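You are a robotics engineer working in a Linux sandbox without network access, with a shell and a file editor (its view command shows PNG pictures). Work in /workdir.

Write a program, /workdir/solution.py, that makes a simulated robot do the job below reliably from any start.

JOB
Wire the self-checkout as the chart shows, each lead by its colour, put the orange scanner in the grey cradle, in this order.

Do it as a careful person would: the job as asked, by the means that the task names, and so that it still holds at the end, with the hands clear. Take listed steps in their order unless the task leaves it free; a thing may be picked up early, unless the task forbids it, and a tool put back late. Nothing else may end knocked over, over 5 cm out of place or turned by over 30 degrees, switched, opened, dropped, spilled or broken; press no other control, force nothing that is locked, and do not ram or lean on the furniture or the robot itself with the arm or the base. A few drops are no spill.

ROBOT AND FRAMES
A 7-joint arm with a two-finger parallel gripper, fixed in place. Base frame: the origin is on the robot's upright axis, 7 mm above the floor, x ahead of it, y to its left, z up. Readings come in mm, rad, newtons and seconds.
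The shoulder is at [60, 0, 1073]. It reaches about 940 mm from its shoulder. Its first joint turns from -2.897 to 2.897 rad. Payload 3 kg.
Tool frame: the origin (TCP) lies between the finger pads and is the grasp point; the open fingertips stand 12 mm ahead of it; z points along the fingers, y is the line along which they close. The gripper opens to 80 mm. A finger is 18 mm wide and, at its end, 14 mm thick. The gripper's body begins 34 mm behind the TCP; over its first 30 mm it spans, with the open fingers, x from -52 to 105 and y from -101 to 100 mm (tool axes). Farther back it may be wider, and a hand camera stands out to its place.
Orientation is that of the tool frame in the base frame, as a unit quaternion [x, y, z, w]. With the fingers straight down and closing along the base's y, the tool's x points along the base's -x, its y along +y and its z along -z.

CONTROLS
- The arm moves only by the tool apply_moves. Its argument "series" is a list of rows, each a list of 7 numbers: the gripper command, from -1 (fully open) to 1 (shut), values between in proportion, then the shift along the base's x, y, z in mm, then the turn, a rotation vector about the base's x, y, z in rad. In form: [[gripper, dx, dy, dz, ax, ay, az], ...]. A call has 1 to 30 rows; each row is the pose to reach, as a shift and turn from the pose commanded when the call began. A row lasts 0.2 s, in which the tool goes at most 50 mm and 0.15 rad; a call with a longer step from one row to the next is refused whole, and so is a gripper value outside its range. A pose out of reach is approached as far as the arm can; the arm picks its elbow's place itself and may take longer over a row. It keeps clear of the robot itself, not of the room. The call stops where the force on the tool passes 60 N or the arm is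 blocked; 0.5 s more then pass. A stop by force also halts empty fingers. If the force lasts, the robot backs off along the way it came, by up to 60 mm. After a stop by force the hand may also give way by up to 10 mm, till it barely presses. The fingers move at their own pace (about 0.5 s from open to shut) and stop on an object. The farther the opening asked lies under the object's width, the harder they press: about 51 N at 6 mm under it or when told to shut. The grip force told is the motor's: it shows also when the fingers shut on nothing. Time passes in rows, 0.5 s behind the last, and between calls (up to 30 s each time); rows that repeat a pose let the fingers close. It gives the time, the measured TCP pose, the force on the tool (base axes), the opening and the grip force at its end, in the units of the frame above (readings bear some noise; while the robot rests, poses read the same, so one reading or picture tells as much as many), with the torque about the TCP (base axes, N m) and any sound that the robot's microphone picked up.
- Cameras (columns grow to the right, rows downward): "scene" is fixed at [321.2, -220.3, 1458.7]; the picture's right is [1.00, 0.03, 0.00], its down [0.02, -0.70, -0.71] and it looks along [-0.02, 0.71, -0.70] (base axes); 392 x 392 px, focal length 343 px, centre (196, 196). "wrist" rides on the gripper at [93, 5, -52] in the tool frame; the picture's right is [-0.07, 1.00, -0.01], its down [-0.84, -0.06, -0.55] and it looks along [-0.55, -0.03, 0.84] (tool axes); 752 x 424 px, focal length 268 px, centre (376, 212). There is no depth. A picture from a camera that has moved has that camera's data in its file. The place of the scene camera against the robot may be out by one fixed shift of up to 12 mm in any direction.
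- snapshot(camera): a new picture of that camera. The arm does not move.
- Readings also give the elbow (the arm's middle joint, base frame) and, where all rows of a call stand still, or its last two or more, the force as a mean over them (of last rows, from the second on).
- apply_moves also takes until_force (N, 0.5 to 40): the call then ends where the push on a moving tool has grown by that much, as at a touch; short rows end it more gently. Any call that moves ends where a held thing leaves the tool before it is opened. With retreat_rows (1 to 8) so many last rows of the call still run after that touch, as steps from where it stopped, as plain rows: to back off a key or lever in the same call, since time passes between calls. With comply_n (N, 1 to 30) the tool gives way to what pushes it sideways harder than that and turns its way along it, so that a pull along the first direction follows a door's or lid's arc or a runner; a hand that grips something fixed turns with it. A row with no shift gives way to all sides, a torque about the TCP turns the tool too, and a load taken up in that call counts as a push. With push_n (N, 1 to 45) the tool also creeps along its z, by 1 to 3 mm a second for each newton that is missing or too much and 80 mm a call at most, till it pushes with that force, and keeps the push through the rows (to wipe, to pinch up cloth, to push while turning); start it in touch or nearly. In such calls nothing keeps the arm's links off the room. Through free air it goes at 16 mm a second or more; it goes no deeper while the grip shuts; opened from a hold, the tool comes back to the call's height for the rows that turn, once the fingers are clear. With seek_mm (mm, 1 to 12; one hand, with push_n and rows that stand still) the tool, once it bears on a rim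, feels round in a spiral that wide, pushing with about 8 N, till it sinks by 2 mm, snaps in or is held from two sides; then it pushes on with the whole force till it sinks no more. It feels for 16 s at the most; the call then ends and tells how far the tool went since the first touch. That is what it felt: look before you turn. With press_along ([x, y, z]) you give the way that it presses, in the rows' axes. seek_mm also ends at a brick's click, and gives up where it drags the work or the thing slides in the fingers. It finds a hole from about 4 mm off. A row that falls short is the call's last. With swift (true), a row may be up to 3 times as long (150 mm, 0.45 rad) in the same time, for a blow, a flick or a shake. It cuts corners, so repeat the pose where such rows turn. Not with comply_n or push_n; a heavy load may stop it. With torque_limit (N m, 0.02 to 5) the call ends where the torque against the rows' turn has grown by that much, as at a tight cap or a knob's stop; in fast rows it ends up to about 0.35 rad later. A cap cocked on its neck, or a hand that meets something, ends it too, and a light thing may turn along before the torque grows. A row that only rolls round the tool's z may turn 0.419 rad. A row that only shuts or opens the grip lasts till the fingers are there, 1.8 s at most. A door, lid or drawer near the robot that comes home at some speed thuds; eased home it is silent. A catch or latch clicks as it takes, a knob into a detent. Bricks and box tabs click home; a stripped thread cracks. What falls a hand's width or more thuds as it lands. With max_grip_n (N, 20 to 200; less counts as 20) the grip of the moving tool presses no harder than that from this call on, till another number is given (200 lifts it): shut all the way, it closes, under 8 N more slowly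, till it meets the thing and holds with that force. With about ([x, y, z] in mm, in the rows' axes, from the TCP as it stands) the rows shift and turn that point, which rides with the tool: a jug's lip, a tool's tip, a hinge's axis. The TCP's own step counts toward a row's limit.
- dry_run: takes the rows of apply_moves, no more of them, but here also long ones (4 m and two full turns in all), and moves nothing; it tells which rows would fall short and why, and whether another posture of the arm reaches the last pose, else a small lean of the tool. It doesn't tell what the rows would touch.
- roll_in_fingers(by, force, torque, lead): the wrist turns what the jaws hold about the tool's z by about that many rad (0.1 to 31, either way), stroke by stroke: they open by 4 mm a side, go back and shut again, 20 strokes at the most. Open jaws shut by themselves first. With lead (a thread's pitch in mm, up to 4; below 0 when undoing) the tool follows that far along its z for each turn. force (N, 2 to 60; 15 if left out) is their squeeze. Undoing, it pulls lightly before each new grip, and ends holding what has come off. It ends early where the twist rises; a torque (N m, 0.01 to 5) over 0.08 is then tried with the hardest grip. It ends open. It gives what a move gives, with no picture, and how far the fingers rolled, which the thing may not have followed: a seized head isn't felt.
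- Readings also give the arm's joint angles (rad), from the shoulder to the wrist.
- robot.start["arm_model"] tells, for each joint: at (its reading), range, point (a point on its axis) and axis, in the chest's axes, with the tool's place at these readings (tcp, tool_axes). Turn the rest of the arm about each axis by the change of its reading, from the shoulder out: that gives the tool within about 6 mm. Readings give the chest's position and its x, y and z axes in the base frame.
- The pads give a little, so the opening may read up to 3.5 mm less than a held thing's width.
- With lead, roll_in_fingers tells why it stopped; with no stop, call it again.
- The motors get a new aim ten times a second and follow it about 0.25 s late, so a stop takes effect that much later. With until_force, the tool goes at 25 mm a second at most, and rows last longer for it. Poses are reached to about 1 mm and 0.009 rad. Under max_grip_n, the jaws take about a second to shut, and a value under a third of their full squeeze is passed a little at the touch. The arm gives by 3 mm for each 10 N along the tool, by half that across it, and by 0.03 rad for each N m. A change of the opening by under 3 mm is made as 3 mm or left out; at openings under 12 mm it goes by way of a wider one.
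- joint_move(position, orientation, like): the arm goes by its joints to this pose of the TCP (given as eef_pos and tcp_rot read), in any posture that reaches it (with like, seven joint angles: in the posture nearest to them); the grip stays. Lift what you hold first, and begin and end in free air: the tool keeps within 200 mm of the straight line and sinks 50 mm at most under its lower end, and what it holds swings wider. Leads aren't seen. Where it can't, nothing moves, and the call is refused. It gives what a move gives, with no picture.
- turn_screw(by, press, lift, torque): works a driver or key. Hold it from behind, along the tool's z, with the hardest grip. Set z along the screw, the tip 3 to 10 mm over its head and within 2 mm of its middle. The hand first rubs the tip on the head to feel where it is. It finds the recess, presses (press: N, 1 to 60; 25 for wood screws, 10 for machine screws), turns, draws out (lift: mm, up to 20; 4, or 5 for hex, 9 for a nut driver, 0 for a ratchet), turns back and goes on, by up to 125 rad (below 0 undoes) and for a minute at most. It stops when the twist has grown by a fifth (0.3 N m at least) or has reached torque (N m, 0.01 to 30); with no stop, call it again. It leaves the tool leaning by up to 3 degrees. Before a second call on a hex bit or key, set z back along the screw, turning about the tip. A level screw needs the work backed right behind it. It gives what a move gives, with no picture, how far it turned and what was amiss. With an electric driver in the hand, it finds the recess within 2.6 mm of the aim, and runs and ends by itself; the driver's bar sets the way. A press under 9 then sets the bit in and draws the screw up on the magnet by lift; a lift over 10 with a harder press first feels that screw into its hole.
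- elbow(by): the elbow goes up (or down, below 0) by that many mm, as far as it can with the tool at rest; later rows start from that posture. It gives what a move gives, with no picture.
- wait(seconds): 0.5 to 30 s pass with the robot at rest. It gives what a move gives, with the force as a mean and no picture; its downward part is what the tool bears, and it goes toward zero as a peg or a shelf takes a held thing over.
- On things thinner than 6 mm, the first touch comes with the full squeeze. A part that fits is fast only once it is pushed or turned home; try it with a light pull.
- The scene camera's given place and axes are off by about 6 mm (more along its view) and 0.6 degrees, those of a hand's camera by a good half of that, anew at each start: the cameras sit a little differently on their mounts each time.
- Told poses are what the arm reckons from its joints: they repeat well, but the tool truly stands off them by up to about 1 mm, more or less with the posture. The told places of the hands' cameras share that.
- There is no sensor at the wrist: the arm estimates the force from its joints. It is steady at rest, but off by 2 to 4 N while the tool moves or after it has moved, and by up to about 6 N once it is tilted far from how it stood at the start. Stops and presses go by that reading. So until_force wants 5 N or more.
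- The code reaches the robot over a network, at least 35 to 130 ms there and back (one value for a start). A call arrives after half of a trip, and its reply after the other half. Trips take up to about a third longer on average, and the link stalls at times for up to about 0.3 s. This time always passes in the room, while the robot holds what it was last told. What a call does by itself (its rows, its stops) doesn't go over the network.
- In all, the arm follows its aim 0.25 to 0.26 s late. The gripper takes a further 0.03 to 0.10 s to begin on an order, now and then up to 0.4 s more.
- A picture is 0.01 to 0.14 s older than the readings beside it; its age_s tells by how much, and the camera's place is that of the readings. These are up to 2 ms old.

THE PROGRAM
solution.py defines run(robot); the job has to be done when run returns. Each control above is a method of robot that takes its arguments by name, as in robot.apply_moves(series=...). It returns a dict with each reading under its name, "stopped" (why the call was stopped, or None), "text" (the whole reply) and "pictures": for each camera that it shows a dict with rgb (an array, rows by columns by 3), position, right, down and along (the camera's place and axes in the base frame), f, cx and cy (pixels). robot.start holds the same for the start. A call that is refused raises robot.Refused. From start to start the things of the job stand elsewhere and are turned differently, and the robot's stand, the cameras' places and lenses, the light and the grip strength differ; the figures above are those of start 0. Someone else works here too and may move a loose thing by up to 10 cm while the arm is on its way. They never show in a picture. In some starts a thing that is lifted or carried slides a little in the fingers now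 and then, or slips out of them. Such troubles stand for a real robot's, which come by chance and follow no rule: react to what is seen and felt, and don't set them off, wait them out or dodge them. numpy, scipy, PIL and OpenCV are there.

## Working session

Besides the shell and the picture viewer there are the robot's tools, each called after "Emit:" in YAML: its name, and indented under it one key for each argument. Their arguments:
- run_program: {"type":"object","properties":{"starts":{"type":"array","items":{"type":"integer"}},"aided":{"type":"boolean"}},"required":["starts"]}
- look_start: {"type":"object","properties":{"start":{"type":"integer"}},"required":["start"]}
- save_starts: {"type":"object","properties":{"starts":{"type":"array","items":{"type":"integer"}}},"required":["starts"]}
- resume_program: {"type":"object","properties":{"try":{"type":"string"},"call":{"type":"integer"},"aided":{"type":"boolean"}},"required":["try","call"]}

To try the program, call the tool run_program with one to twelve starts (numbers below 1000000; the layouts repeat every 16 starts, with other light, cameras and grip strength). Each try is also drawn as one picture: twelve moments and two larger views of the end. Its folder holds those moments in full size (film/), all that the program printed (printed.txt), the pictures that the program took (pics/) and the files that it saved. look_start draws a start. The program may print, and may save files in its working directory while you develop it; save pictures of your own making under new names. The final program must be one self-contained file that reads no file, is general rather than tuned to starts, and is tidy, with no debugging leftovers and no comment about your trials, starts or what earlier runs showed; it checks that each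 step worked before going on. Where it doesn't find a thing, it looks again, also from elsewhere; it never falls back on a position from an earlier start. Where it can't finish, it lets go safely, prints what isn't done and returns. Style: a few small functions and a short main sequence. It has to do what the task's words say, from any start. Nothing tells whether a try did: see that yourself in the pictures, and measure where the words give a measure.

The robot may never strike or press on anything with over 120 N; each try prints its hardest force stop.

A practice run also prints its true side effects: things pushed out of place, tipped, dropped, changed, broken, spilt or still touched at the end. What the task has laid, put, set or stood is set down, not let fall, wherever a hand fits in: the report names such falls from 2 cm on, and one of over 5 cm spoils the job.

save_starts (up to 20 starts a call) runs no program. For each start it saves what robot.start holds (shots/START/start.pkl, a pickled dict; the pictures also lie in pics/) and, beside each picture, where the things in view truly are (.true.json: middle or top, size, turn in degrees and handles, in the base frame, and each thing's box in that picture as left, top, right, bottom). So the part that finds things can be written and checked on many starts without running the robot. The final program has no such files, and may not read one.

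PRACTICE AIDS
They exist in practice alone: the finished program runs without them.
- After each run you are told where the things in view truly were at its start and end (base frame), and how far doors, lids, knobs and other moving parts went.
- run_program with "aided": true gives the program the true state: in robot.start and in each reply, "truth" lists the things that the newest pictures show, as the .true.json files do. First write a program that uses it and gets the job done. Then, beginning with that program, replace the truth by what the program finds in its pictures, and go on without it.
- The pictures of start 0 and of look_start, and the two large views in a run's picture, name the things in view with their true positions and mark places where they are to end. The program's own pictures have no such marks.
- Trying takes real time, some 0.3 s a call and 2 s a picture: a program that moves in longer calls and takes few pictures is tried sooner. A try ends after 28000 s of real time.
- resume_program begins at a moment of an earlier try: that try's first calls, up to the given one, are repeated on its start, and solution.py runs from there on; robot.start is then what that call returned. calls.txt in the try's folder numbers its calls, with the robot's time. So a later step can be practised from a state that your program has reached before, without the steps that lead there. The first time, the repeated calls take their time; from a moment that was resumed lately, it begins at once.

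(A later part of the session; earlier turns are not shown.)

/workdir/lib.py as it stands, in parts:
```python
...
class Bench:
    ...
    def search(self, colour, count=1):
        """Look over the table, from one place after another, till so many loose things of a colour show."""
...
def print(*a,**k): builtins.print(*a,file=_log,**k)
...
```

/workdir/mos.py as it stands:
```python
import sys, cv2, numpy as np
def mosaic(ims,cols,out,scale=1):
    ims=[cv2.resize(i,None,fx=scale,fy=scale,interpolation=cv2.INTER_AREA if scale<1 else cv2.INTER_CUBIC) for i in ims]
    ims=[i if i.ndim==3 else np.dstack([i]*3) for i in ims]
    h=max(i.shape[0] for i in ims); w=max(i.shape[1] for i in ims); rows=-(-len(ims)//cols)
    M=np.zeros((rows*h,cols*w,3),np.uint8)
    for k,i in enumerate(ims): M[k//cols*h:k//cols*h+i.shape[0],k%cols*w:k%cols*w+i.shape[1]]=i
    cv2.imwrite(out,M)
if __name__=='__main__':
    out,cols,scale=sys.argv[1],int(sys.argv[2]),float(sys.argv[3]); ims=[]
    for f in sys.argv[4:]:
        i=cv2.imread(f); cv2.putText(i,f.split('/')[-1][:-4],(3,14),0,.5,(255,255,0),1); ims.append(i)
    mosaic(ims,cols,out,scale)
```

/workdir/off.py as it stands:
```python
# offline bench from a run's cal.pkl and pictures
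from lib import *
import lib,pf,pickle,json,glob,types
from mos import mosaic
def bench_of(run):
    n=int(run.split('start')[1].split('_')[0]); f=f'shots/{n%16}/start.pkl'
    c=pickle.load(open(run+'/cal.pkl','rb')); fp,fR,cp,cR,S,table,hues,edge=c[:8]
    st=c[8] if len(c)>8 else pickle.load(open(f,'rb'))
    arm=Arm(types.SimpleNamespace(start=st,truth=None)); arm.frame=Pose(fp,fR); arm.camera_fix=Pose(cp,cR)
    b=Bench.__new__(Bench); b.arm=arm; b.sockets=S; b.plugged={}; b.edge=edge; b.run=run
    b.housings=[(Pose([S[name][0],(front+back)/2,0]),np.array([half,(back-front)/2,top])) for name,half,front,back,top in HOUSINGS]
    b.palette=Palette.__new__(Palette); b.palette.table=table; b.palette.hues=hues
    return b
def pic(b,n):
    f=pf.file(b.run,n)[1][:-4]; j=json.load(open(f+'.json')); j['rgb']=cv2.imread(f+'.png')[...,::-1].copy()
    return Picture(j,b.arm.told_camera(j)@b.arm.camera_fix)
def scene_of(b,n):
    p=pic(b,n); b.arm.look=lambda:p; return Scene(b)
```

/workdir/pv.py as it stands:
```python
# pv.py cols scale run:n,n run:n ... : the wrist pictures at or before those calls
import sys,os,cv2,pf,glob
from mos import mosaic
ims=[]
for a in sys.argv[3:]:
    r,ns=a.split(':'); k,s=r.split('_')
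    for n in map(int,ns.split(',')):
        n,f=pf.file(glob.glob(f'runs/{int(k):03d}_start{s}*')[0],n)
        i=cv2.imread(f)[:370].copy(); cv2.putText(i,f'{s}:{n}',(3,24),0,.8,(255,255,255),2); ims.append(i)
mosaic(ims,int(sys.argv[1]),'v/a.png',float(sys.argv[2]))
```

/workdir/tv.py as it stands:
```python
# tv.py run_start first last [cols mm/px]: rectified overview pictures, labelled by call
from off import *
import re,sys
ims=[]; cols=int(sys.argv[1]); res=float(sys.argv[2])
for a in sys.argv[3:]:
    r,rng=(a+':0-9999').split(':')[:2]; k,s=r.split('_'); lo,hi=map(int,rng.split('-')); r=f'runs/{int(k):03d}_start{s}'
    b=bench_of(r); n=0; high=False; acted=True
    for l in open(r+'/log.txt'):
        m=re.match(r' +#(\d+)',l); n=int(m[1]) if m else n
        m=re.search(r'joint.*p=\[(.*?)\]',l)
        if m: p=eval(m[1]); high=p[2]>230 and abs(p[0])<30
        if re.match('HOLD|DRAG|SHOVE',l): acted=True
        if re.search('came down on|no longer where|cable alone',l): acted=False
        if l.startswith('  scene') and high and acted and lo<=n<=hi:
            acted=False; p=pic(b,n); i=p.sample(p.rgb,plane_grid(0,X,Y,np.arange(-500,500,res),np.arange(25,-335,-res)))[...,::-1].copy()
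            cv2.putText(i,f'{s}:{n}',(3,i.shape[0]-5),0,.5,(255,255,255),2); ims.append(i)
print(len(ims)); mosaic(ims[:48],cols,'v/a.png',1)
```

Emit:
run_program:
  starts: [82,83,84,85,102,87,75,76,94,111]
  aided: true

```text
start 82: the program ran to its end; ended at 631 s after 391 calls; force stops 0; side effects: none; picture: runs/031_start82/film.png
truly, at the start (base frame, mm): red lead middle [589.0, 131.0, 743.0]; red plug middle [466.0, 156.0, 747.0], turned 73.0 degrees; red plug middle [449.0, 230.0, 747.0], turned 51.0 degrees; yellow lead middle [241.0, 553.0, 743.0]; yellow plug middle [336.0, 425.0, 747.0], turned -140.0 degrees; yellow plug middle [334.0, 453.0, 747.0], turned -122.0 degrees; green lead middle [243.0, 371.0, 744.0]; green plug middle [351.0, 246.0, 747.0], turned -160.0 degrees; green plug middle [311.0, 270.0, 747.0], turned -134.0 degrees; blue lead middle [611.0, 161.0, 745.0]; blue plug middle [512.0, 210.0, 748.0], turned 9.0 degrees; blue plug middle [508.0, 306.0, 748.0], turned 45.0 degrees; orange scanner middle [428.0, 347.0, 754.0], turned -10.0 degrees; grey cradle top [393.0, 634.0, 787.0], turned -40.0 degrees
truly, at the end (base frame, mm): red lead middle [245.0, 475.0, 753.0]; red plug middle [229.0, 663.0, 771.0], turned -39.0 degrees; red plug middle [433.0, 495.0, 771.0], turned -40.0 degrees; yellow lead middle [300.0, 416.0, 751.0]; yellow plug middle [463.0, 469.0, 770.0], turned -42.0 degrees; yellow plug middle [341.0, 571.0, 770.0], turned -39.0 degrees; green lead middle [501.0, 266.0, 752.0]; green plug middle [525.0, 418.0, 770.0], turned -40.0 degrees; green plug middle [649.0, 315.0, 771.0], turned -38.0 degrees; blue lead middle [574.0, 205.0, 751.0]; blue plug middle [557.0, 394.0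, 771.0], turned -40.0 degrees; blue plug middle [762.0, 225.0, 771.0], turned -40.0 degrees; orange scanner middle [395.0, 635.0, 800.0], turned 140.0 degrees; grey cradle top [393.0, 634.0, 787.0], turned -40.0 degrees
RESULT 8 True

start 83: the program ran to its end; ended at 884 s after 498 calls; force stops 0; side effects: none; picture: runs/031_start83/film.png
truly, at the start (base frame, mm): red lead middle [570.0, 144.0, 746.0]; red plug middle [452.0, 212.0, 748.0], turned 55.0 degrees; red plug middle [471.0, 277.0, 748.0], turned 32.0 degrees; yellow lead middle [397.0, 635.0, 744.0]; yellow plug middle [371.0, 494.0, 748.0], turned 146.0 degrees; yellow plug middle [464.0, 496.0, 748.0], turned -173.0 degrees; green lead middle [226.0, 480.0, 744.0]; green plug middle [322.0, 367.0, 748.0], turned -114.0 degrees; green plug middle [357.0, 404.0, 748.0], turned -118.0 degrees; blue lead middle [666.0, 155.0, 746.0]; blue plug middle [583.0, 269.0, 749.0], turned -26.0 degrees; blue plug middle [640.0, 304.0, 749.0], turned 47.0 degrees; orange scanner middle [511.0, 361.0, 755.0], turned 128.0 degrees; grey cradle top [534.0, 649.0, 788.0], turned -51.0 degrees
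truly, at the end (base frame, mm): red lead middle [360.0, 524.0, 755.0]; red plug middle [380.0, 711.0, 772.0], turned -50.0 degrees; red plug middle [544.0, 504.0, 772.0], turned -50.0 degrees; yellow lead middle [410.0, 440.0, 752.0]; yellow plug middle [569.0, 474.0, 771.0], turned -54.0 degrees; yellow plug middle [468.0, 599.0, 772.0], turned -56.0 degrees; green lead middle [560.0, 275.0, 762.0]; green plug middle [719.0, 285.0, 773.0], turned -51.0 degrees; green plug middle [620.0, 411.0, 771.0], turned -51.0 degrees; blue lead middle [628.0, 188.0, 752.0]; blue plug middle [645.0, 380.0, 771.0], turned -51.0 degrees; blue plug middle [811.0, 173.0, 771.0], turned -52.0 degrees; orange scanner middle [533.0, 648.0, 801.0], turned 128.0 degrees
RESULT 8 True

start 84: the program ran to its end; ended at 763 s after 519 calls; force stops 0; side effects: none; picture: runs/031_start84/film.png
truly, at the start (base frame, mm): red lead middle [539.0, 68.0, 742.0]; red plug middle [409.0, 157.0, 746.0], turned 60.0 degrees; red plug middle [484.0, 213.0, 746.0], turned 35.0 degrees; yellow lead middle [236.0, 594.0, 742.0]; yellow plug middle [330.0, 465.0, 746.0], turned -128.0 degrees; yellow plug middle [342.0, 503.0, 746.0], turned -158.0 degrees; green lead middle [90.0, 557.0, 742.0]; green plug middle [166.0, 416.0, 746.0], turned -146.0 degrees; green plug middle [224.0, 490.0, 746.0], turned -109.0 degrees; blue lead middle [724.0, 203.0, 763.0]; blue plug middle [559.0, 220.0, 747.0], turned 74.0 degrees; blue plug middle [623.0, 233.0, 747.0], turned 132.0 degrees; orange scanner middle [358.0, 396.0, 753.0], turned 111.0 degrees; grey cradle top [419.0, 657.0, 786.0], turned -50.0 degrees
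truly, at the end (base frame, mm): red lead middle [280.0, 559.0, 758.0]; red plug middle [264.0, 715.0, 770.0], turned -48.0 degrees; red plug middle [433.0, 513.0, 769.0], turned -51.0 degrees; yellow lead middle [296.0, 450.0, 750.0]; yellow plug middle [459.0, 482.0, 769.0], turned -51.0 degrees; yellow plug middle [356.0, 605.0, 770.0], turned -50.0 degrees; green lead middle [455.0, 282.0, 758.0]; green plug middle [613.0, 298.0, 769.0], turned -50.0 degrees; green plug middle [510.0, 421.0, 770.0], turned -50.0 degrees; blue lead middle [722.0, 161.0, 767.0]; blue plug middle [708.0, 188.0, 770.0], turned -50.0 degrees; blue plug middle [612.0, 256.0, 747.0], turned 116.0 degrees; orange scanner middle [420.0, 656.0, 799.0], turned 129.0 degrees; grey cradle top [419.0, 657.0, 786.0], turned -50.0 degrees; wiring chart middle [731.0, 585.0, 881.0], turned -53.0 degrees
RESULT 7 True

start 85: the program ran to its end; ended at 755 s after 472 calls; force stops 0; side effects: none; picture: runs/031_start85/film.png
truly, at the start (base frame, mm): red lead middle [570.0, 180.0, 742.0]; red plug middle [469.0, 290.0, 745.0], turned 25.0 degrees; red plug middle [495.0, 313.0, 745.0], turned 42.0 degrees; yellow lead middle [254.0, 652.0, 742.0]; yellow plug middle [347.0, 516.0, 745.0], turned -134.0 degrees; yellow plug middle [384.0, 586.0, 745.0], turned -127.0 degrees; green lead middle [220.0, 574.0, 742.0]; green plug middle [260.0, 422.0, 745.0], turned -167.0 degrees; green plug middle [320.0, 463.0, 745.0], turned -157.0 degrees; blue lead middle [611.0, 313.0, 742.0]; blue plug middle [493.0, 427.0, 746.0], turned 40.0 degrees; blue plug middle [537.0, 433.0, 746.0], turned 41.0 degrees; orange scanner middle [402.0, 344.0, 752.0], turned 148.0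 degrees; grey cradle top [470.0, 699.0, 785.0], turned -45.0 degrees
truly, at the end (base frame, mm): red lead middle [313.0, 551.0, 751.0]; red plug middle [311.0, 743.0, 769.0], turned -41.0 degrees; red plug middle [496.0, 556.0, 769.0], turned -45.0 degrees; yellow lead middle [364.0, 482.0, 750.0]; yellow plug middle [524.0, 528.0, 769.0], turned -46.0 degrees; yellow plug middle [412.0, 642.0, 769.0], turned -45.0 degrees; green lead middle [526.0, 322.0, 751.0]; green plug middle [579.0, 471.0, 769.0], turned -48.0 degrees; green plug middle [693.0, 356.0, 770.0], turned -45.0 degrees; blue lead middle [609.0, 249.0, 750.0]; blue plug middle [610.0, 444.0, 769.0], turned -45.0 degrees; blue plug middle [796.0, 255.0, 769.0], turned -46.0 degrees; orange scanner middle [470.0, 700.0, 798.0], turned -45.0 degrees; grey cradle top [470.0, 699.0, 785.0], turned -45.0 degrees
RESULT 8 True

start 102: the program ran to its end; ended at 971 s after 606 calls; force stops 1, the hardest at 73 N; side effects: none; picture: runs/031_start102/film.png
truly, at the start (base frame, mm): red lead middle [456.0, -209.0, 750.0]; red plug middle [443.0, -57.0, 752.0], turned -5.0 degrees; red plug middle [498.0, -62.0, 752.0], turned -5.0 degrees; yellow lead middle [466.0, 294.0, 749.0]; yellow plug middle [505.0, 133.0, 752.0], turned -127.0 degrees; yellow plug middle [553.0, 194.0, 752.0], turned -176.0 degrees; green lead middle [415.0, 136.0, 750.0]; green plug middle [398.0, -30.0, 752.0], turned 158.0 degrees; green plug middle [400.0, 13.0, 752.0], turned 169.0 degrees; blue lead middle [475.0, -291.0, 751.0]; blue plug middle [545.0, -184.0, 755.0], turned -13.0 degrees; blue plug middle [571.0, -162.0, 753.0], turned -24.0 degrees; orange scanner middle [585.0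, -31.0, 759.0], turned -163.0 degrees; grey cradle top [691.0, 207.0, 792.0], turned -91.0 degrees
truly, at the end (base frame, mm): red lead middle [522.0, 178.0, 766.0]; red plug middle [608.0, 88.0, 775.0], turned -91.0 degrees; red plug middle [611.0, 352.0, 776.0], turned -89.0 degrees; yellow lead middle [465.0, 149.0, 757.0]; yellow plug middle [608.0, 48.0, 775.0], turned -91.0 degrees; yellow plug middle [609.0, 209.0, 776.0], turned -95.0 degrees; green lead middle [562.0, -13.0, 780.0]; green plug middle [607.0, -31.0, 776.0], turned -93.0 degrees; green plug middle [603.0, -190.0, 777.0], turned -96.0 degrees; blue lead middle [565.0, -163.0, 761.0]; blue plug middle [609.0, -73.0, 776.0], turned 89.0 degrees; blue plug middle [605.0, -337.0, 776.0], turned 89.0 degrees; orange scanner middle [694.0, 206.0, 805.0], turned -90.0 degrees; grey cradle top [691.0, 207.0, 792.0], turned -91.0 degrees
RESULT 8 True

start 87: the program ran to its end; ended at 950 s after 575 calls; force stops 1, the hardest at 71 N; side effects: none; picture: runs/031_start87/film.png
truly, at the start (base frame, mm): red lead middle [531.0, 265.0, 736.0]; red plug middle [379.0, 273.0, 739.0], turned 77.0 degrees; red plug middle [391.0, 326.0, 739.0], turned 77.0 degrees; yellow lead middle [321.0, 467.0, 736.0]; yellow plug middle [437.0, 404.0, 739.0], turned -105.0 degrees; yellow plug middle [478.0, 419.0, 739.0], turned -109.0 degrees; green lead middle [162.0, 601.0, 736.0]; green plug middle [280.0, 482.0, 739.0], turned -161.0 degrees; green plug middle [282.0, 581.0, 739.0], turned -141.0 degrees; blue lead middle [616.0, 245.0, 737.0]; blue plug middle [475.0, 371.0, 740.0], turned 49.0 degrees; blue plug middle [602.0, 361.0, 740.0], turned 49.0 degrees; orange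 scanner middle [326.0, 627.0, 746.0], turned 30.0 degrees; grey cradle top [406.0, 705.0, 779.0], turned -46.0 degrees
truly, at the end (base frame, mm): red lead middle [318.0, 541.0, 752.0]; red plug middle [247.0, 752.0, 763.0], turned -42.0 degrees; red plug middle [429.0, 562.0, 762.0], turned -47.0 degrees; yellow lead middle [294.0, 493.0, 743.0]; yellow plug middle [457.0, 533.0, 762.0], turned -46.0 degrees; yellow plug middle [347.0, 649.0, 763.0], turned -46.0 degrees; green lead middle [442.0, 414.0, 757.0]; green plug middle [623.0, 360.0, 763.0], turned -47.0 degrees; green plug middle [512.0, 476.0, 763.0], turned -48.0 degrees; blue lead middle [536.0, 256.0, 744.0]; blue plug middle [542.0, 448.0, 763.0], turned -46.0 degrees; blue plug middle [725.0, 257.0, 763.0], turned -47.0 degrees; orange scanner middle [406.0, 704.0, 792.0], turned 134.0 degrees; grey cradle top [406.0, 705.0, 779.0], turned -46.0 degrees
RESULT 8 True

start 75: the program ran to its end; ended at 614 s after 377 calls; force stops 0; side effects: none; picture: runs/031_start75/film.png
truly, at the start (base frame, mm): red lead middle [365.0, 123.0, 751.0]; red plug middle [302.0, 274.0, 756.0], turned -8.0 degrees; red plug middle [372.0, 260.0, 756.0], turned 33.0 degrees; yellow lead middle [124.0, 557.0, 752.0]; yellow plug middle [196.0, 464.0, 756.0], turned -81.0 degrees; yellow plug middle [282.0, 505.0, 756.0], turned -84.0 degrees; green lead middle [31.0, 534.0, 752.0]; green plug middle [35.0, 404.0, 756.0], turned -140.0 degrees; green plug middle [171.0, 415.0, 756.0], turned -133.0 degrees; blue lead middle [451.0, 355.0, 752.0]; blue plug middle [316.0, 427.0, 757.0], turned 81.0 degrees; blue plug middle [351.0, 443.0, 757.0], turned 87.0 degrees; orange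 scanner middle [217.0, 330.0, 763.0], turned -62.0 degrees; grey cradle top [252.0, 684.0, 796.0], turned -42.0 degrees
truly, at the end (base frame, mm): red lead middle [102.0, 528.0, 761.0]; red plug middle [90.0, 720.0, 780.0], turned -42.0 degrees; red plug middle [286.0, 543.0, 779.0], turned -43.0 degrees; yellow lead middle [160.0, 477.0, 762.0]; yellow plug middle [197.0, 623.0, 780.0], turned -41.0 degrees; yellow plug middle [315.0, 516.0, 780.0], turned -43.0 degrees; green lead middle [342.0, 316.0, 769.0]; green plug middle [494.0, 355.0, 779.0], turned -42.0 degrees; green plug middle [375.0, 463.0, 779.0], turned -42.0 degrees; blue lead middle [432.0, 262.0, 761.0]; blue plug middle [603.0, 260.0, 780.0], turned -43.0 degrees; blue plug middle [407.0, 437.0, 780.0], turned -42.0 degrees; orange scanner middle [253.0, 683.0, 809.0], turned -42.0 degrees; grey cradle top [252.0, 684.0, 796.0], turned -42.0 degrees
RESULT 8 True

start 76: the program ran to its end; ended at 1004 s after 610 calls; force stops 0; side effects: none; picture: runs/031_start76/film.png
truly, at the start (base frame, mm): red lead middle [554.0, 191.0, 740.0]; red plug middle [433.0, 230.0, 743.0], turned 50.0 degrees; red plug middle [420.0, 298.0, 743.0], turned 56.0 degrees; yellow lead middle [245.0, 682.0, 740.0]; yellow plug middle [275.0, 526.0, 743.0], turned -142.0 degrees; yellow plug middle [365.0, 586.0, 743.0], turned -172.0 degrees; green lead middle [97.0, 558.0, 740.0]; green plug middle [195.0, 426.0, 743.0], turned -143.0 degrees; green plug middle [231.0, 510.0, 743.0], turned -149.0 degrees; blue lead middle [629.0, 271.0, 740.0]; blue plug middle [521.0, 366.0, 744.0], turned 15.0 degrees; blue plug middle [571.0, 428.0, 744.0], turned 32.0 degrees; orange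 scanner middle [335.0, 384.0, 750.0], turned 85.0 degrees; grey cradle top [370.0, 732.0, 783.0], turned -43.0 degrees
truly, at the end (base frame, mm): red lead middle [212.0, 582.0, 748.0]; red plug middle [209.0, 771.0, 767.0], turned -40.0 degrees; red plug middle [400.0, 590.0, 767.0], turned -45.0 degrees; yellow lead middle [272.0, 528.0, 748.0]; yellow plug middle [314.0, 673.0, 767.0], turned -43.0 degrees; yellow plug middle [430.0, 563.0, 767.0], turned -45.0 degrees; green lead middle [507.0, 356.0, 766.0]; green plug middle [604.0, 398.0, 767.0], turned 135.0 degrees; green plug middle [489.0, 508.0, 767.0], turned -42.0 degrees; blue lead middle [475.0, 191.0, 748.0]; blue plug middle [505.0, 342.0, 748.0], turned -101.0 degrees; blue plug middle [410.0, 334.0, 746.0], turned -6.0 degrees; orange scanner middle [372.0, 732.0, 796.0], turned 137.0 degrees; grey cradle top [370.0, 732.0, 783.0], turned -43.0 degrees
RESULT 6 True

start 94: the program ran to its end; ended at 590 s after 359 calls; force stops 0; side effects: none; picture: runs/031_start94/film.png
truly, at the start (base frame, mm): red lead middle [523.0, -42.0, 749.0]; red plug middle [453.0, 53.0, 752.0], turned -19.0 degrees; red plug middle [484.0, 122.0, 752.0], turned 10.0 degrees; yellow lead middle [261.0, 537.0, 749.0]; yellow plug middle [327.0, 455.0, 752.0], turned -110.0 degrees; yellow plug middle [406.0, 427.0, 752.0], turned -137.0 degrees; green lead middle [177.0, 392.0, 749.0]; green plug middle [250.0, 224.0, 752.0], turned -141.0 degrees; green plug middle [220.0, 325.0, 752.0], turned 155.0 degrees; blue lead middle [709.0, 85.0, 749.0]; blue plug middle [608.0, 169.0, 753.0], turned 23.0 degrees; blue plug middle [606.0, 214.0, 753.0], turned 34.0 degrees; orange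 scanner middle [408.0, 263.0, 759.0], turned -17.0 degrees; grey cradle top [407.0, 548.0, 792.0], turned -46.0 degrees
truly, at the end (base frame, mm): red lead middle [249.0, 401.0, 758.0]; red plug middle [248.0, 594.0, 776.0], turned -45.0 degrees; red plug middle [432.0, 405.0, 776.0], turned -48.0 degrees; yellow lead middle [296.0, 336.0, 757.0]; yellow plug middle [461.0, 376.0, 776.0], turned -46.0 degrees; yellow plug middle [349.0, 491.0, 776.0], turned -46.0 degrees; green lead middle [475.0, 174.0, 766.0]; green plug middle [628.0, 204.0, 777.0], turned -45.0 degrees; green plug middle [517.0, 319.0, 776.0], turned -46.0 degrees; blue lead middle [540.0, 102.0, 757.0]; blue plug middle [546.0, 292.0, 776.0], turned -45.0 degrees; blue plug middle [731.0, 102.0, 776.0], turned -46.0 degrees; orange scanner middle [409.0, 546.0, 805.0], turned 134.0 degrees; grey cradle top [407.0, 548.0, 792.0], turned -46.0 degrees
RESULT 8 True

start 111: the program ran to its end; ended at 753 s after 439 calls; force stops 0; side effects: none; picture: runs/031_start111/film.png
truly, at the start (base frame, mm): red lead middle [441.0, 289.0, 752.0]; red plug middle [285.0, 354.0, 756.0], turned 55.0 degrees; red plug middle [348.0, 382.0, 756.0], turned 75.0 degrees; yellow lead middle [205.0, 643.0, 752.0]; yellow plug middle [243.0, 465.0, 756.0], turned -168.0 degrees; yellow plug middle [311.0, 577.0, 756.0], turned -169.0 degrees; green lead middle [67.0, 602.0, 752.0]; green plug middle [89.0, 487.0, 756.0], turned -92.0 degrees; green plug middle [182.0, 480.0, 756.0], turned -153.0 degrees; blue lead middle [616.0, 288.0, 752.0]; blue plug middle [468.0, 382.0, 757.0], turned 62.0 degrees; blue plug middle [559.0, 395.0, 757.0], turned 73.0 degrees; orange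 scanner middle [407.0, 536.0, 763.0], turned 45.0 degrees; grey cradle top [326.0, 726.0, 796.0], turned -41.0 degrees
truly, at the end (base frame, mm): red lead middle [177.0, 569.0, 762.0]; red plug middle [163.0, 759.0, 780.0], turned -41.0 degrees; red plug middle [364.0, 586.0, 779.0], turned -41.0 degrees; yellow lead middle [234.0, 505.0, 761.0]; yellow plug middle [394.0, 560.0, 779.0], turned -41.0 degrees; yellow plug middle [273.0, 664.0, 779.0], turned -41.0 degrees; green lead middle [550.0, 371.0, 768.0]; green plug middle [576.0, 403.0, 780.0], turned 139.0 degrees; green plug middle [454.0, 506.0, 780.0], turned -39.0 degrees; blue lead middle [510.0, 309.0, 765.0]; blue plug middle [486.0, 482.0, 780.0], turned 140.0 degrees; blue plug middle [686.0, 310.0, 780.0], turned 139.0 degrees; orange scanner middle [328.0, 726.0, 809.0], turned 139.0 degrees; grey cradle top [326.0, 726.0, 796.0], turned -41.0 degrees
RESULT 8 True
```

```bash
cd /workdir && ./st runs/031*; python3 tv.py 4 2.6 31_84:150-999 31_76:150-999
```

```text
102: S oDg Dy !(cable alone) Dy y+ y+ Dr r+ r+ Db b- R+ Db !(cable alone) Db Db bW21 !(blue thing) Db !(cable alone) Db bW21 !(blue thing) bW21 !(blue thing) bW21 !(blue thing) Db <#454 thud> g- R+ g+ b+ <#555 STOP> !(its way) H o!(measured one) o=8 True
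111: S S S oDg Dy y+ y+ r+ r+ Db b+ b+ g+ F Dg C F Dg g+ o=8 True
75: oDg Dy y+ y+ r+ r+ Db Db b+ b+ g+ g+ o=8 True
76: oDg Dy Dg Dy Dy y+ y+ r+ r+ Db bW14 !(blue thing) bW14 !(blue thing) bW14 !(blue thing) bW14 !(blue thing) bW14 !(blue thing) bW14 !(blue thing) Db bW14 !(blue thing) bW14 !(blue thing) g+ Dg g- R+ bW14 !(blue thing) bW14 !(blue thing) bW14 !(blue thing) Db bW14 !(blue thing) bW14 !(blue thing) o=6 True
82: oDg Dy y+ y+ r+ r+ Db b+ b- R+ g- R+ g+ o=8 True
83: oDg y+ Dy y+ r+ Dr r- - !(port 1) Dr r- R- - R- !(port 1) Dr r+ b+ b+ g+ g- R+ o=8 True
84: oDg Dy y+ y+ r+ r- R+ !(blue lead) !(blue lead) !(blue lead) b+ !(blue lead) !(blue lead) !(blue lead) !(blue lead) !(blue lead) !(blue lead) !(blue lead) !(blue lead) !(blue lead) !(blue lead) g+ F Dg g+ !(blue lead) !(blue lead) !(blue lead) !(blue lead) !(blue lead) !(blue lead) !(not found) o=7 True
85: o!(on something) o!(measured one) oDg Dy Dy y+ y+ Dr rW19 !(red thing) r+ r+ Db Db b+ b+ Dg g+ g+ o=8 True
87: S S oDg y+ Dy y+ r+ r+ Db b+ b+ g+ F Dg !(on something) F Dg !(cable alone) g<#368 STOP> !(measured one) <#369 pop> Dr H r- - R- !(tool got)) F Dr !(cable alone) Dr r+ g+ o=8 True
94: oDg Dy Dy y+ y+ r+ r+ b+ Db b+ g+ g+ o=8 True
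32
```

View /workdir/v/a.png

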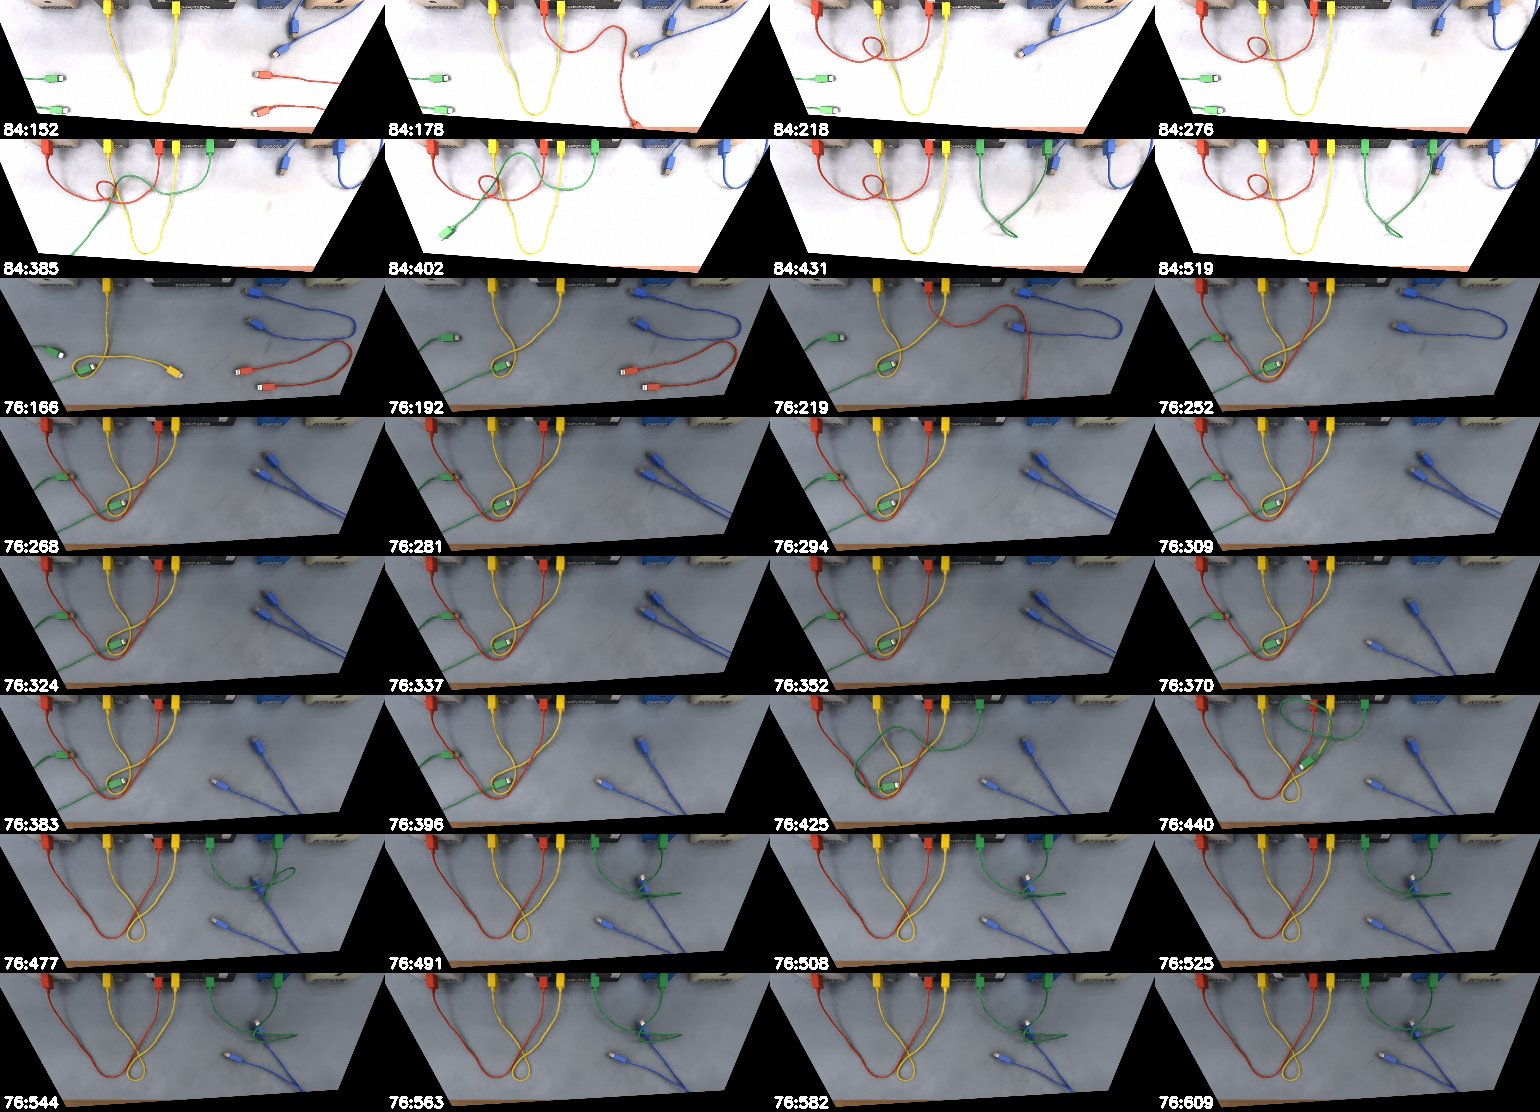

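```bash
cd /workdir && ./seg 31_102 551 558 170; echo; ./seg 31_87 364 370 190; echo; ./sm runs/031_start85 | cut -c1-330;  ./sm runs/031_start83 | cut -c380-1150; python3 tv.py 4 2.6 31_102:230-999 31_87:230-400 31_83:130-330
```

```text
#551 p=[80.3 -17.6 39.3] F=[-1.8 0.2 -0.4] w=15.8/65.0 1
PUSH [-0.02  0.11  0.08] 1
#552 p=[80.3 -17.7 39.3] F=[-1.5 0.4 -0.7] w=21.9/0.1 1
#553 p=[80.3 -17.7 39.3] F=[-1.5 0.4 -0.7] w=21.9/0.0 1
#554 p=[79.8 -17.7 129.9] F=[-0.6 -0.1 -2.3] w=21.9/0.0 {uf10} 5
#555 joint p=[-79.7 -12.7 106.7] F=[31.4 -3.6 -8.0] w=19.6/0.1 0  stopped:  passed its limit at 73 N 
Trying again: the arm was stopped on its way
#556 p=[-73.1 -14.9 102.3] F=[11.2 0.5 -4.0] w=20.7/0.0 1 out of reach approached as far as the arm can: row 1 (row 1: the arm can't take that pose from this posture; sho
#557 p=[-73.6 -15.5 107.6] F=[12.0 -1.5 -4.1] w=20.7/0.0 {uf10} 2  stopped in row 1:  
HOOKED [-73.65 -15.47 107.6 ] [12.02 -1.46 -4.1 ]
#558 p=[-64.1 -17.4 105.2] F=[-0.3 0.6 -0.4] w=21.7/0.0 {uf7} 3 

#364 p=[-273.6 -183.1 18.0] F=[-0.2 -0.6 -0.1] w=21.3/0.0 {'max_grip_n': 200} 1
#365 p=[-273.6 -183.1 17.9] F=[-0.3 -0.7 -0.1] w=16.8/49.9 1
#366 p=[-287.5 -154.9 21.3] F=[0.0 -2.0 -0.7] w=16.8/50.3 {uf10} 7
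#367 p=[-287.5 -155.0 56.7] F=[-0.9 -0.2 0.0] w=16.8/49.9 3
#368 p=[-16.3 -107.4 132.7] F=[-14.0 1.4 -5.0] w=16.8/50.0 30  stopped in row 23:  passed its limit at 71 N 
Trying again: the carrying was stopped in row 23:  passed its limit at 71 N 
#369 p=[19.2 -155.6 132.5] F=[-1.7 1.7 -0.6] w=16.8/49.8 {uf10} 7 heard: pop 
#370 p=[23.8 -155.1 35.5] F=[-1.0 -0.9 0.4] w=16.8/49.9 {uf9} 20 

031_start85 H 0 -10 12 60 0 A10 | !#47 fingers came down on something | H 0 -10 12 60 0 A10 | !#66 carrying was stopped in row 5: held thing left tool; comman | H 0 -10 12 60 0 A10 | SETDOWN [1 0 1] | DRAG green 0 slack 227 [-402 -185] [-217 -23] tilt 15 | #108 yellow [-178 -74] 10 reader | DRAG yellow 10 slack 466 [-222 -80] [-
89 -271] -162 printer | H 3 -8 1 30 0 B18 | ok | #175 red [-65 -170] -130 port 1 | DRAG red 4 slack 465 [-36 -137] [-116 31] tilt 0 | #190 red [-187 -131] -132 port 1 | H 22 -3 5 30 0 B10 | SLID [-5 -1 2] 21 | PUSH [0 -8 0] 0 | SLID [-5 -1 2] 21 | PUSH [1 -7 1] 0 | !#220 red plug did not snap into port 1 | SETDOWN [0 0 8] | #229 red [-20 -152] 90 port 1 | DRAG red 2 slack 474 [-19 -188] [69 -40] tilt 15 | #244 red [55 -190] 74 port 1 | H 10 -3 1 30 0 [-32] A10 | PUSH [0 -5 0] 0 | ROCK [0 -5 2] 0 | SLID [-12 -1 1] -8 | PUSH [0 -4 0] 0 | ROCK [0 -5 2] 0 | !#295 red plug did not snap into port 1 | #301 red [-88 -36] 110 port 1 | DRAG red 2 slack 475 [-75 -68] [147 -85] tilt 0 | #317 red [81 -140] 72 port 1 | H 4 -3 1 24 0 A10 | ok | #346 blue [128 -60] 89 router |
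29
```

View /workdir/v/a.png

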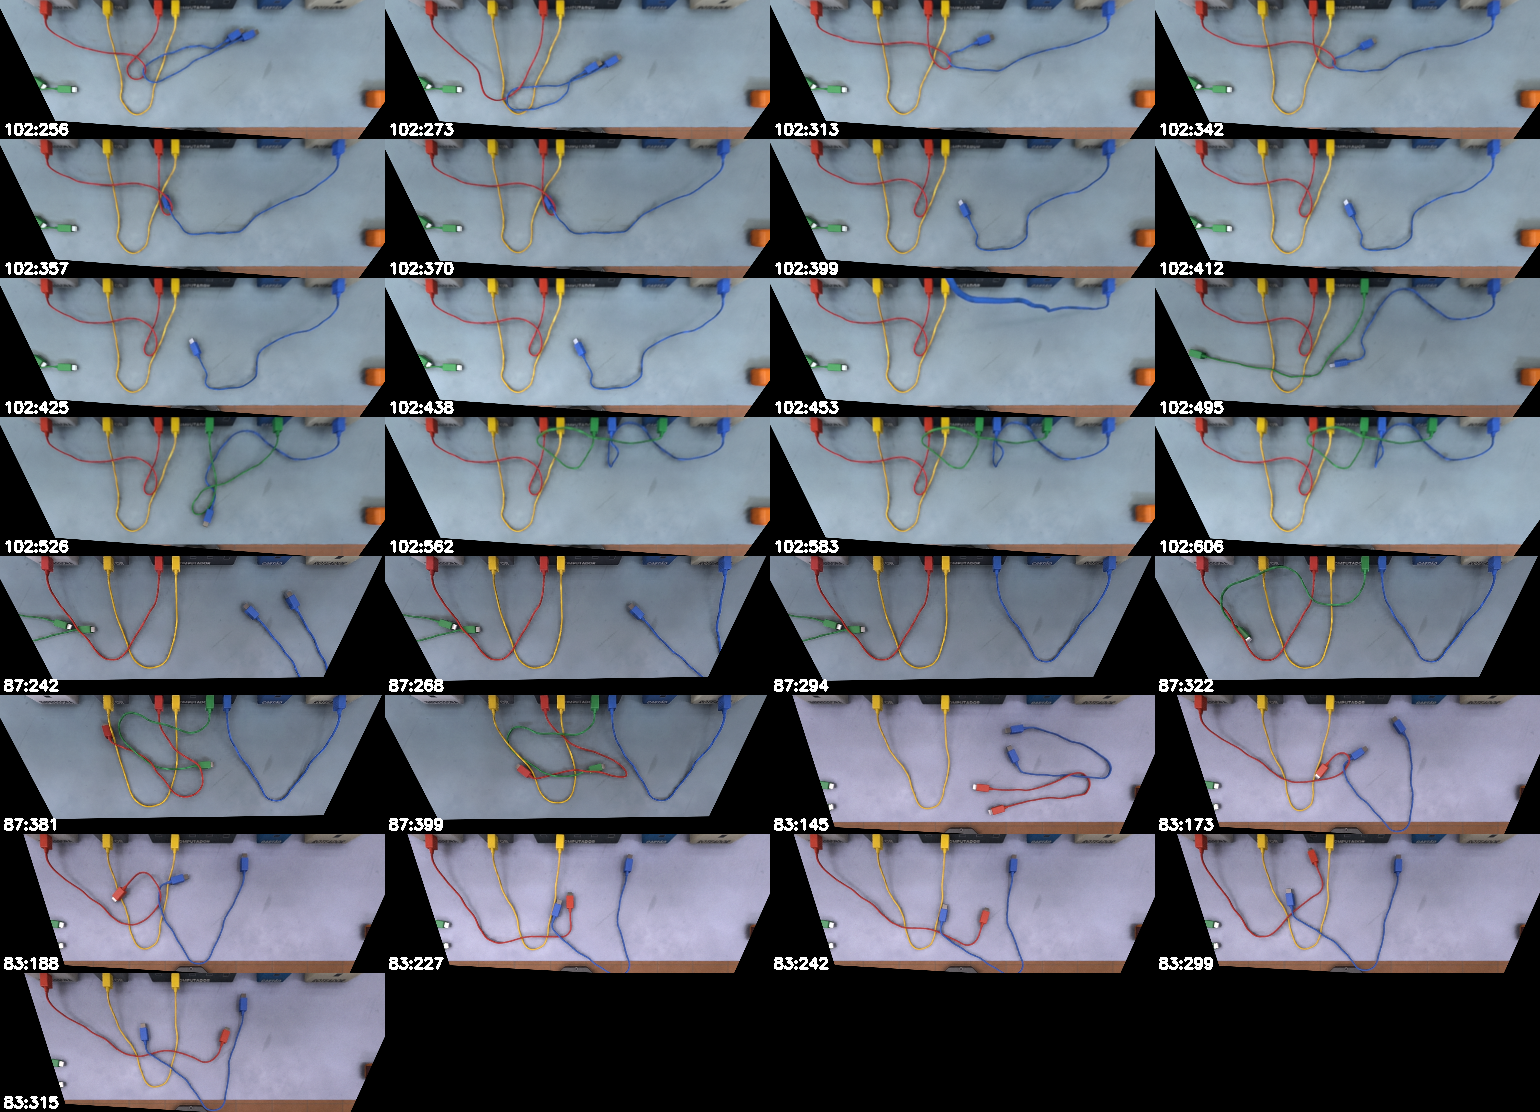

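```bash
cd /workdir && ./seg 31_83 256 281 130; ./seg 31_102 447 452 110; python3 pv.py 3 0.7 31_83:203,256,277 31_102:453,455 31_85:45
```

```text
~expected red at [-80.3 -55.2 60.5] pitch 0.3 score 0.86 true-off [-0.2 0.4 1.7] dyaw 0 tilt 87 h 16
~held red at [-80.4 -54.4 62.8] pitch -1.1 score 0.87 true-off [-0.9 0.3 -0.6] dyaw -1 tilt 87 h 16
#257 p=[-79.6 -35.9 52.7] F=[-0.4 -1.2 0.8] w=17.4/44.1 2
#258 p=[-80.1 -32.0 38.6] F=[-2.0 -0.6 -0.4] w=17.4/44.3 {uf8} 4
#259 p=[-79.7 -24.9 37.9] F=[-0.2 -5.6 -0.6] w=17.4/43.6 {uf9} 9 stopped in row 9:  
#260 p=[-79.7 -24.4 38.1] F=[0.7 -15.0 -0.5] w=17.4/43.7 3
#261 p=[-79.7 -24.3 38.2] F=[0.5 -22.3 1.3] w=17.4/43.8 2
#262 p=[-79.7 -24.3 38.2] F=[-1.0 -6.2 -0.1] w=17.4/43.9 1
#263 p=[-79.7 -24.2 38.7] F=[0.3 -24.2 2.2] w=17.4/44.1 4
#264 p=[-79.7 -24.2 38.8] F=[0.3 -30.7 4.1] w=17.4/44.3 2
#265 p=[-79.7 -24.2 38.8] F=[-2.1 -5.1 0.2] w=17.4/44.3 1
PUSH [ 0.31 -5.23  0.21] 0
#266 p=[-79.6 -24.1 38.9] F=[-1.9 -2.1 -1.0] w=23.4/0.1 1
#267 p=[-80.1 -65.3 33.5] F=[-1.3 -1.5 -0.1] w=23.4/0.0 5
#268 p=[-80.1 -65.3 33.3] F=[-1.4 -1.4 -0.2] w=10.4/0.0 1
#269 p=[-79.6 -36.0 32.9] F=[-2.6 -1.3 -0.4] w=10.4/0.1 {uf12} 10
#270 p=[-79.8 -28.8 35.0] F=[-1.2 -1.6 -1.8] w=10.4/0.1 4
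#271 p=[-79.7 -28.7 35.1] F=[-1.2 -1.6 -1.8] w=10.4/0.1 1
ROCK [-0.12 -4.64  1.9 ] 0
#272 p=[-80.0 -31.0 35.2] F=[-1.8 0.0 -0.7] w=10.4/0.1 1
#273 p=[-80.0 -31.0 35.1] F=[-1.7 0.1 -0.7] w=23.4/0.0 1
#274 p=[-80.0 -22.3 38.8] F=[-2.2 -2.2 0.0] w=23.4/0.1 {uf10} 2
#275 p=[-79.8 -22.1 39.0] F=[-2.8 -2.1 -0.1] w=0.0/30.9 1
#276 p=[-79.7 -58.7 68.8] F=[-2.3 -1.9 0.5] w=0.0/30.7 {uf40} 11
#277 joint p=[-80.0 -59.1 68.5] F=[-1.7 -1.5 0.0] w=0.0/30.3 0
~expected red at [-80.0 -56.1 59.9] pitch 0.1 score 0.37 true-off [18.4 7.1 -52.8] dyaw 20 tilt 87 h 15
~held red at [-79.1 -68.5 61.3] pitch 8.1 score 0.62 true-off [23.1 8.4 -57.9] dyaw 20 tilt 87 h 15
SLID [-12.4   -0.89   1.44] -7.995357076072941
#279 p=[-79.8 -22.4 50.3] F=[-0.9 -0.6 0.7] w=0.0/31.2 3
#280 p=[-79.8 -18.5 35.5] F=[-1.0 0.5 0.4] w=0.0/30.7 {uf8} 4
#281 p=[-80.0 -9.2 35.5] F=[-1.1 -0.7 1.3] w=0.0/30.6 {uf9} 9 stopped in row 9:  
#447 p=[21.5 -191.8 12.0] F=[-1.3 0.5 -0.5] w=2.3/64.7 1
#448 p=[98.8 -171.5 44.1] F=[-2.2 1.6 0.7] w=2.3/64.9 {uf12} 20
#449 p=[98.9 -171.1 15.9] F=[0.2 -0.1 -1.5] w=2.3/65.3 {uf7} 6
#450 p=[98.9 -171.1 15.9] F=[0.3 -0.1 -1.5] w=20.1/0.1 1
#451 p=[98.5 -171.8 129.9] F=[-1.4 1.1 -1.7] w=20.1/0.1 {uf10} 6
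#452 joint p=[-3.2 -149.1 258.2] F=[-2.6 0.6 -2.2] w=20.1/0.1 0
```

View /workdir/v/a.png

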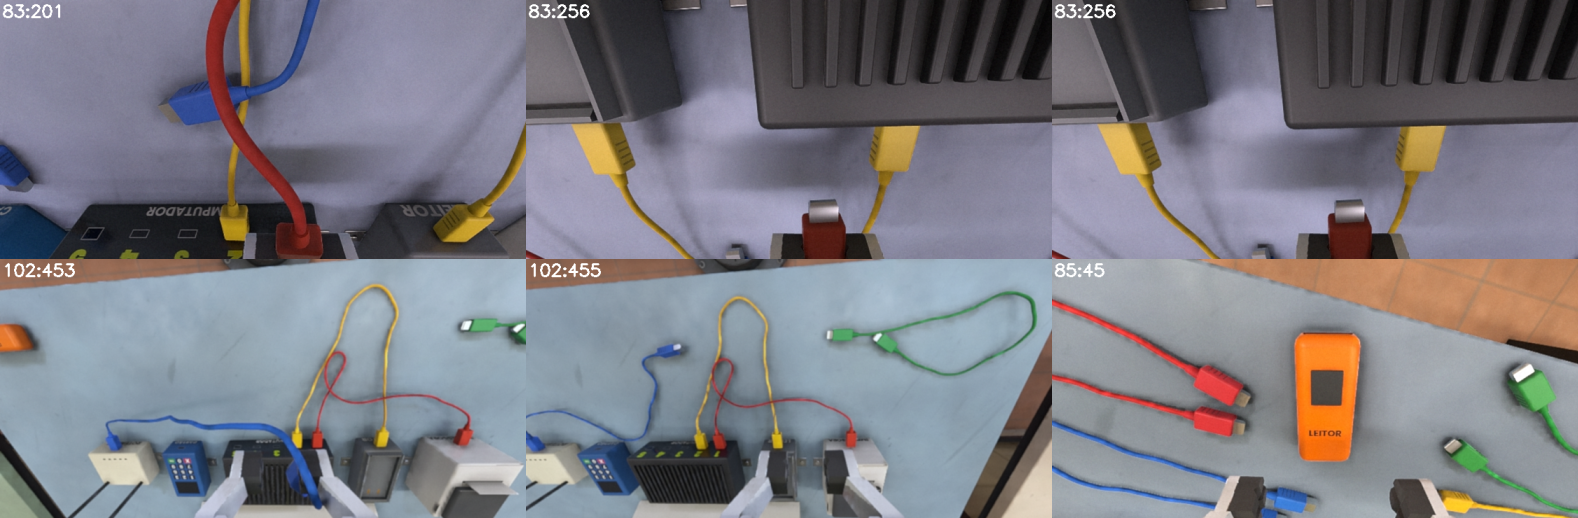

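```bash
cd /workdir && cat > t17.py <<'E'
import re,glob,collections,sys
C=collections.defaultdict(list)
for r in sorted(glob.glob('runs/0[23][0138]_*')):
    h=None
    for l in open(r+'/log.txt'):
        m=re.search(r'~held (\w+) .*tilt (\d+) h (\d+)',l)
        if m: h=m.groups()
        if l.startswith('PUSH') and h: v=[float(x) for x in re.findall(r'-?\d+\.?\d*',l)]; C[(h[0],round(int(h[1])/45)*45)].append('+' if v[3] else f'({r[-3:]} {v[1]:.0f} h{h[2]})')
        if l.startswith('ROCK') and h: C[(h[0],round(int(h[1])/45)*45)][-1]+='R'+l.strip()[-1]
for k in sorted(C): print(k,C[k].count('+'),*[x for x in C[k] if x!='+'])
E
python3 t17.py; ./seg 31_83 244 255 150 | grep -E "~|HOLD"; ./seg 31_83 317 340 150 | grep -E "~|HOLD|PUSH"
```

```text
HOLD red 10 -3 1.2 30.0 0 [np.float64(-32.0)] side 1 tilt 10
~hover red at [55.4 -191.5 6.0] pitch 0.0 score 0.98 true-off [0.9 1.0 1.2] dyaw 0 tilt 86 h 17
HOLD red 4 -3 1.2 24.0 0 [] side 1 tilt 10
~hover red at [81.3 -142.1 6.0] pitch 0.0 score 0.95 true-off [0.8 0.3 2.2] dyaw 1 tilt 87 h 17
~expected red at [-80.2 -55.8 60.4] pitch 0.1 score 0.89 true-off [1.3 -0.1 0.8] dyaw 0 tilt 86 h 15
~held red at [-80.1 -54.4 60.6] pitch -1.8 score 0.89 true-off [-0.2 0.0 0.6] dyaw 0 tilt 86 h 15
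PUSH [-0.04 -0.85  0.91] 1Traceback (most recent call last):
  File "/workdir/t17.py", line 9, in <module>
    if l.startswith('ROCK') and h: C[(h[0],round(int(h[1])/45)*45)][-1]+='R'+l.strip()[-1]
                                   ~~~~~~~~~~~~~~~~~~~~~~~~~~~~~~~~^^^^
IndexError: list index out of range
```

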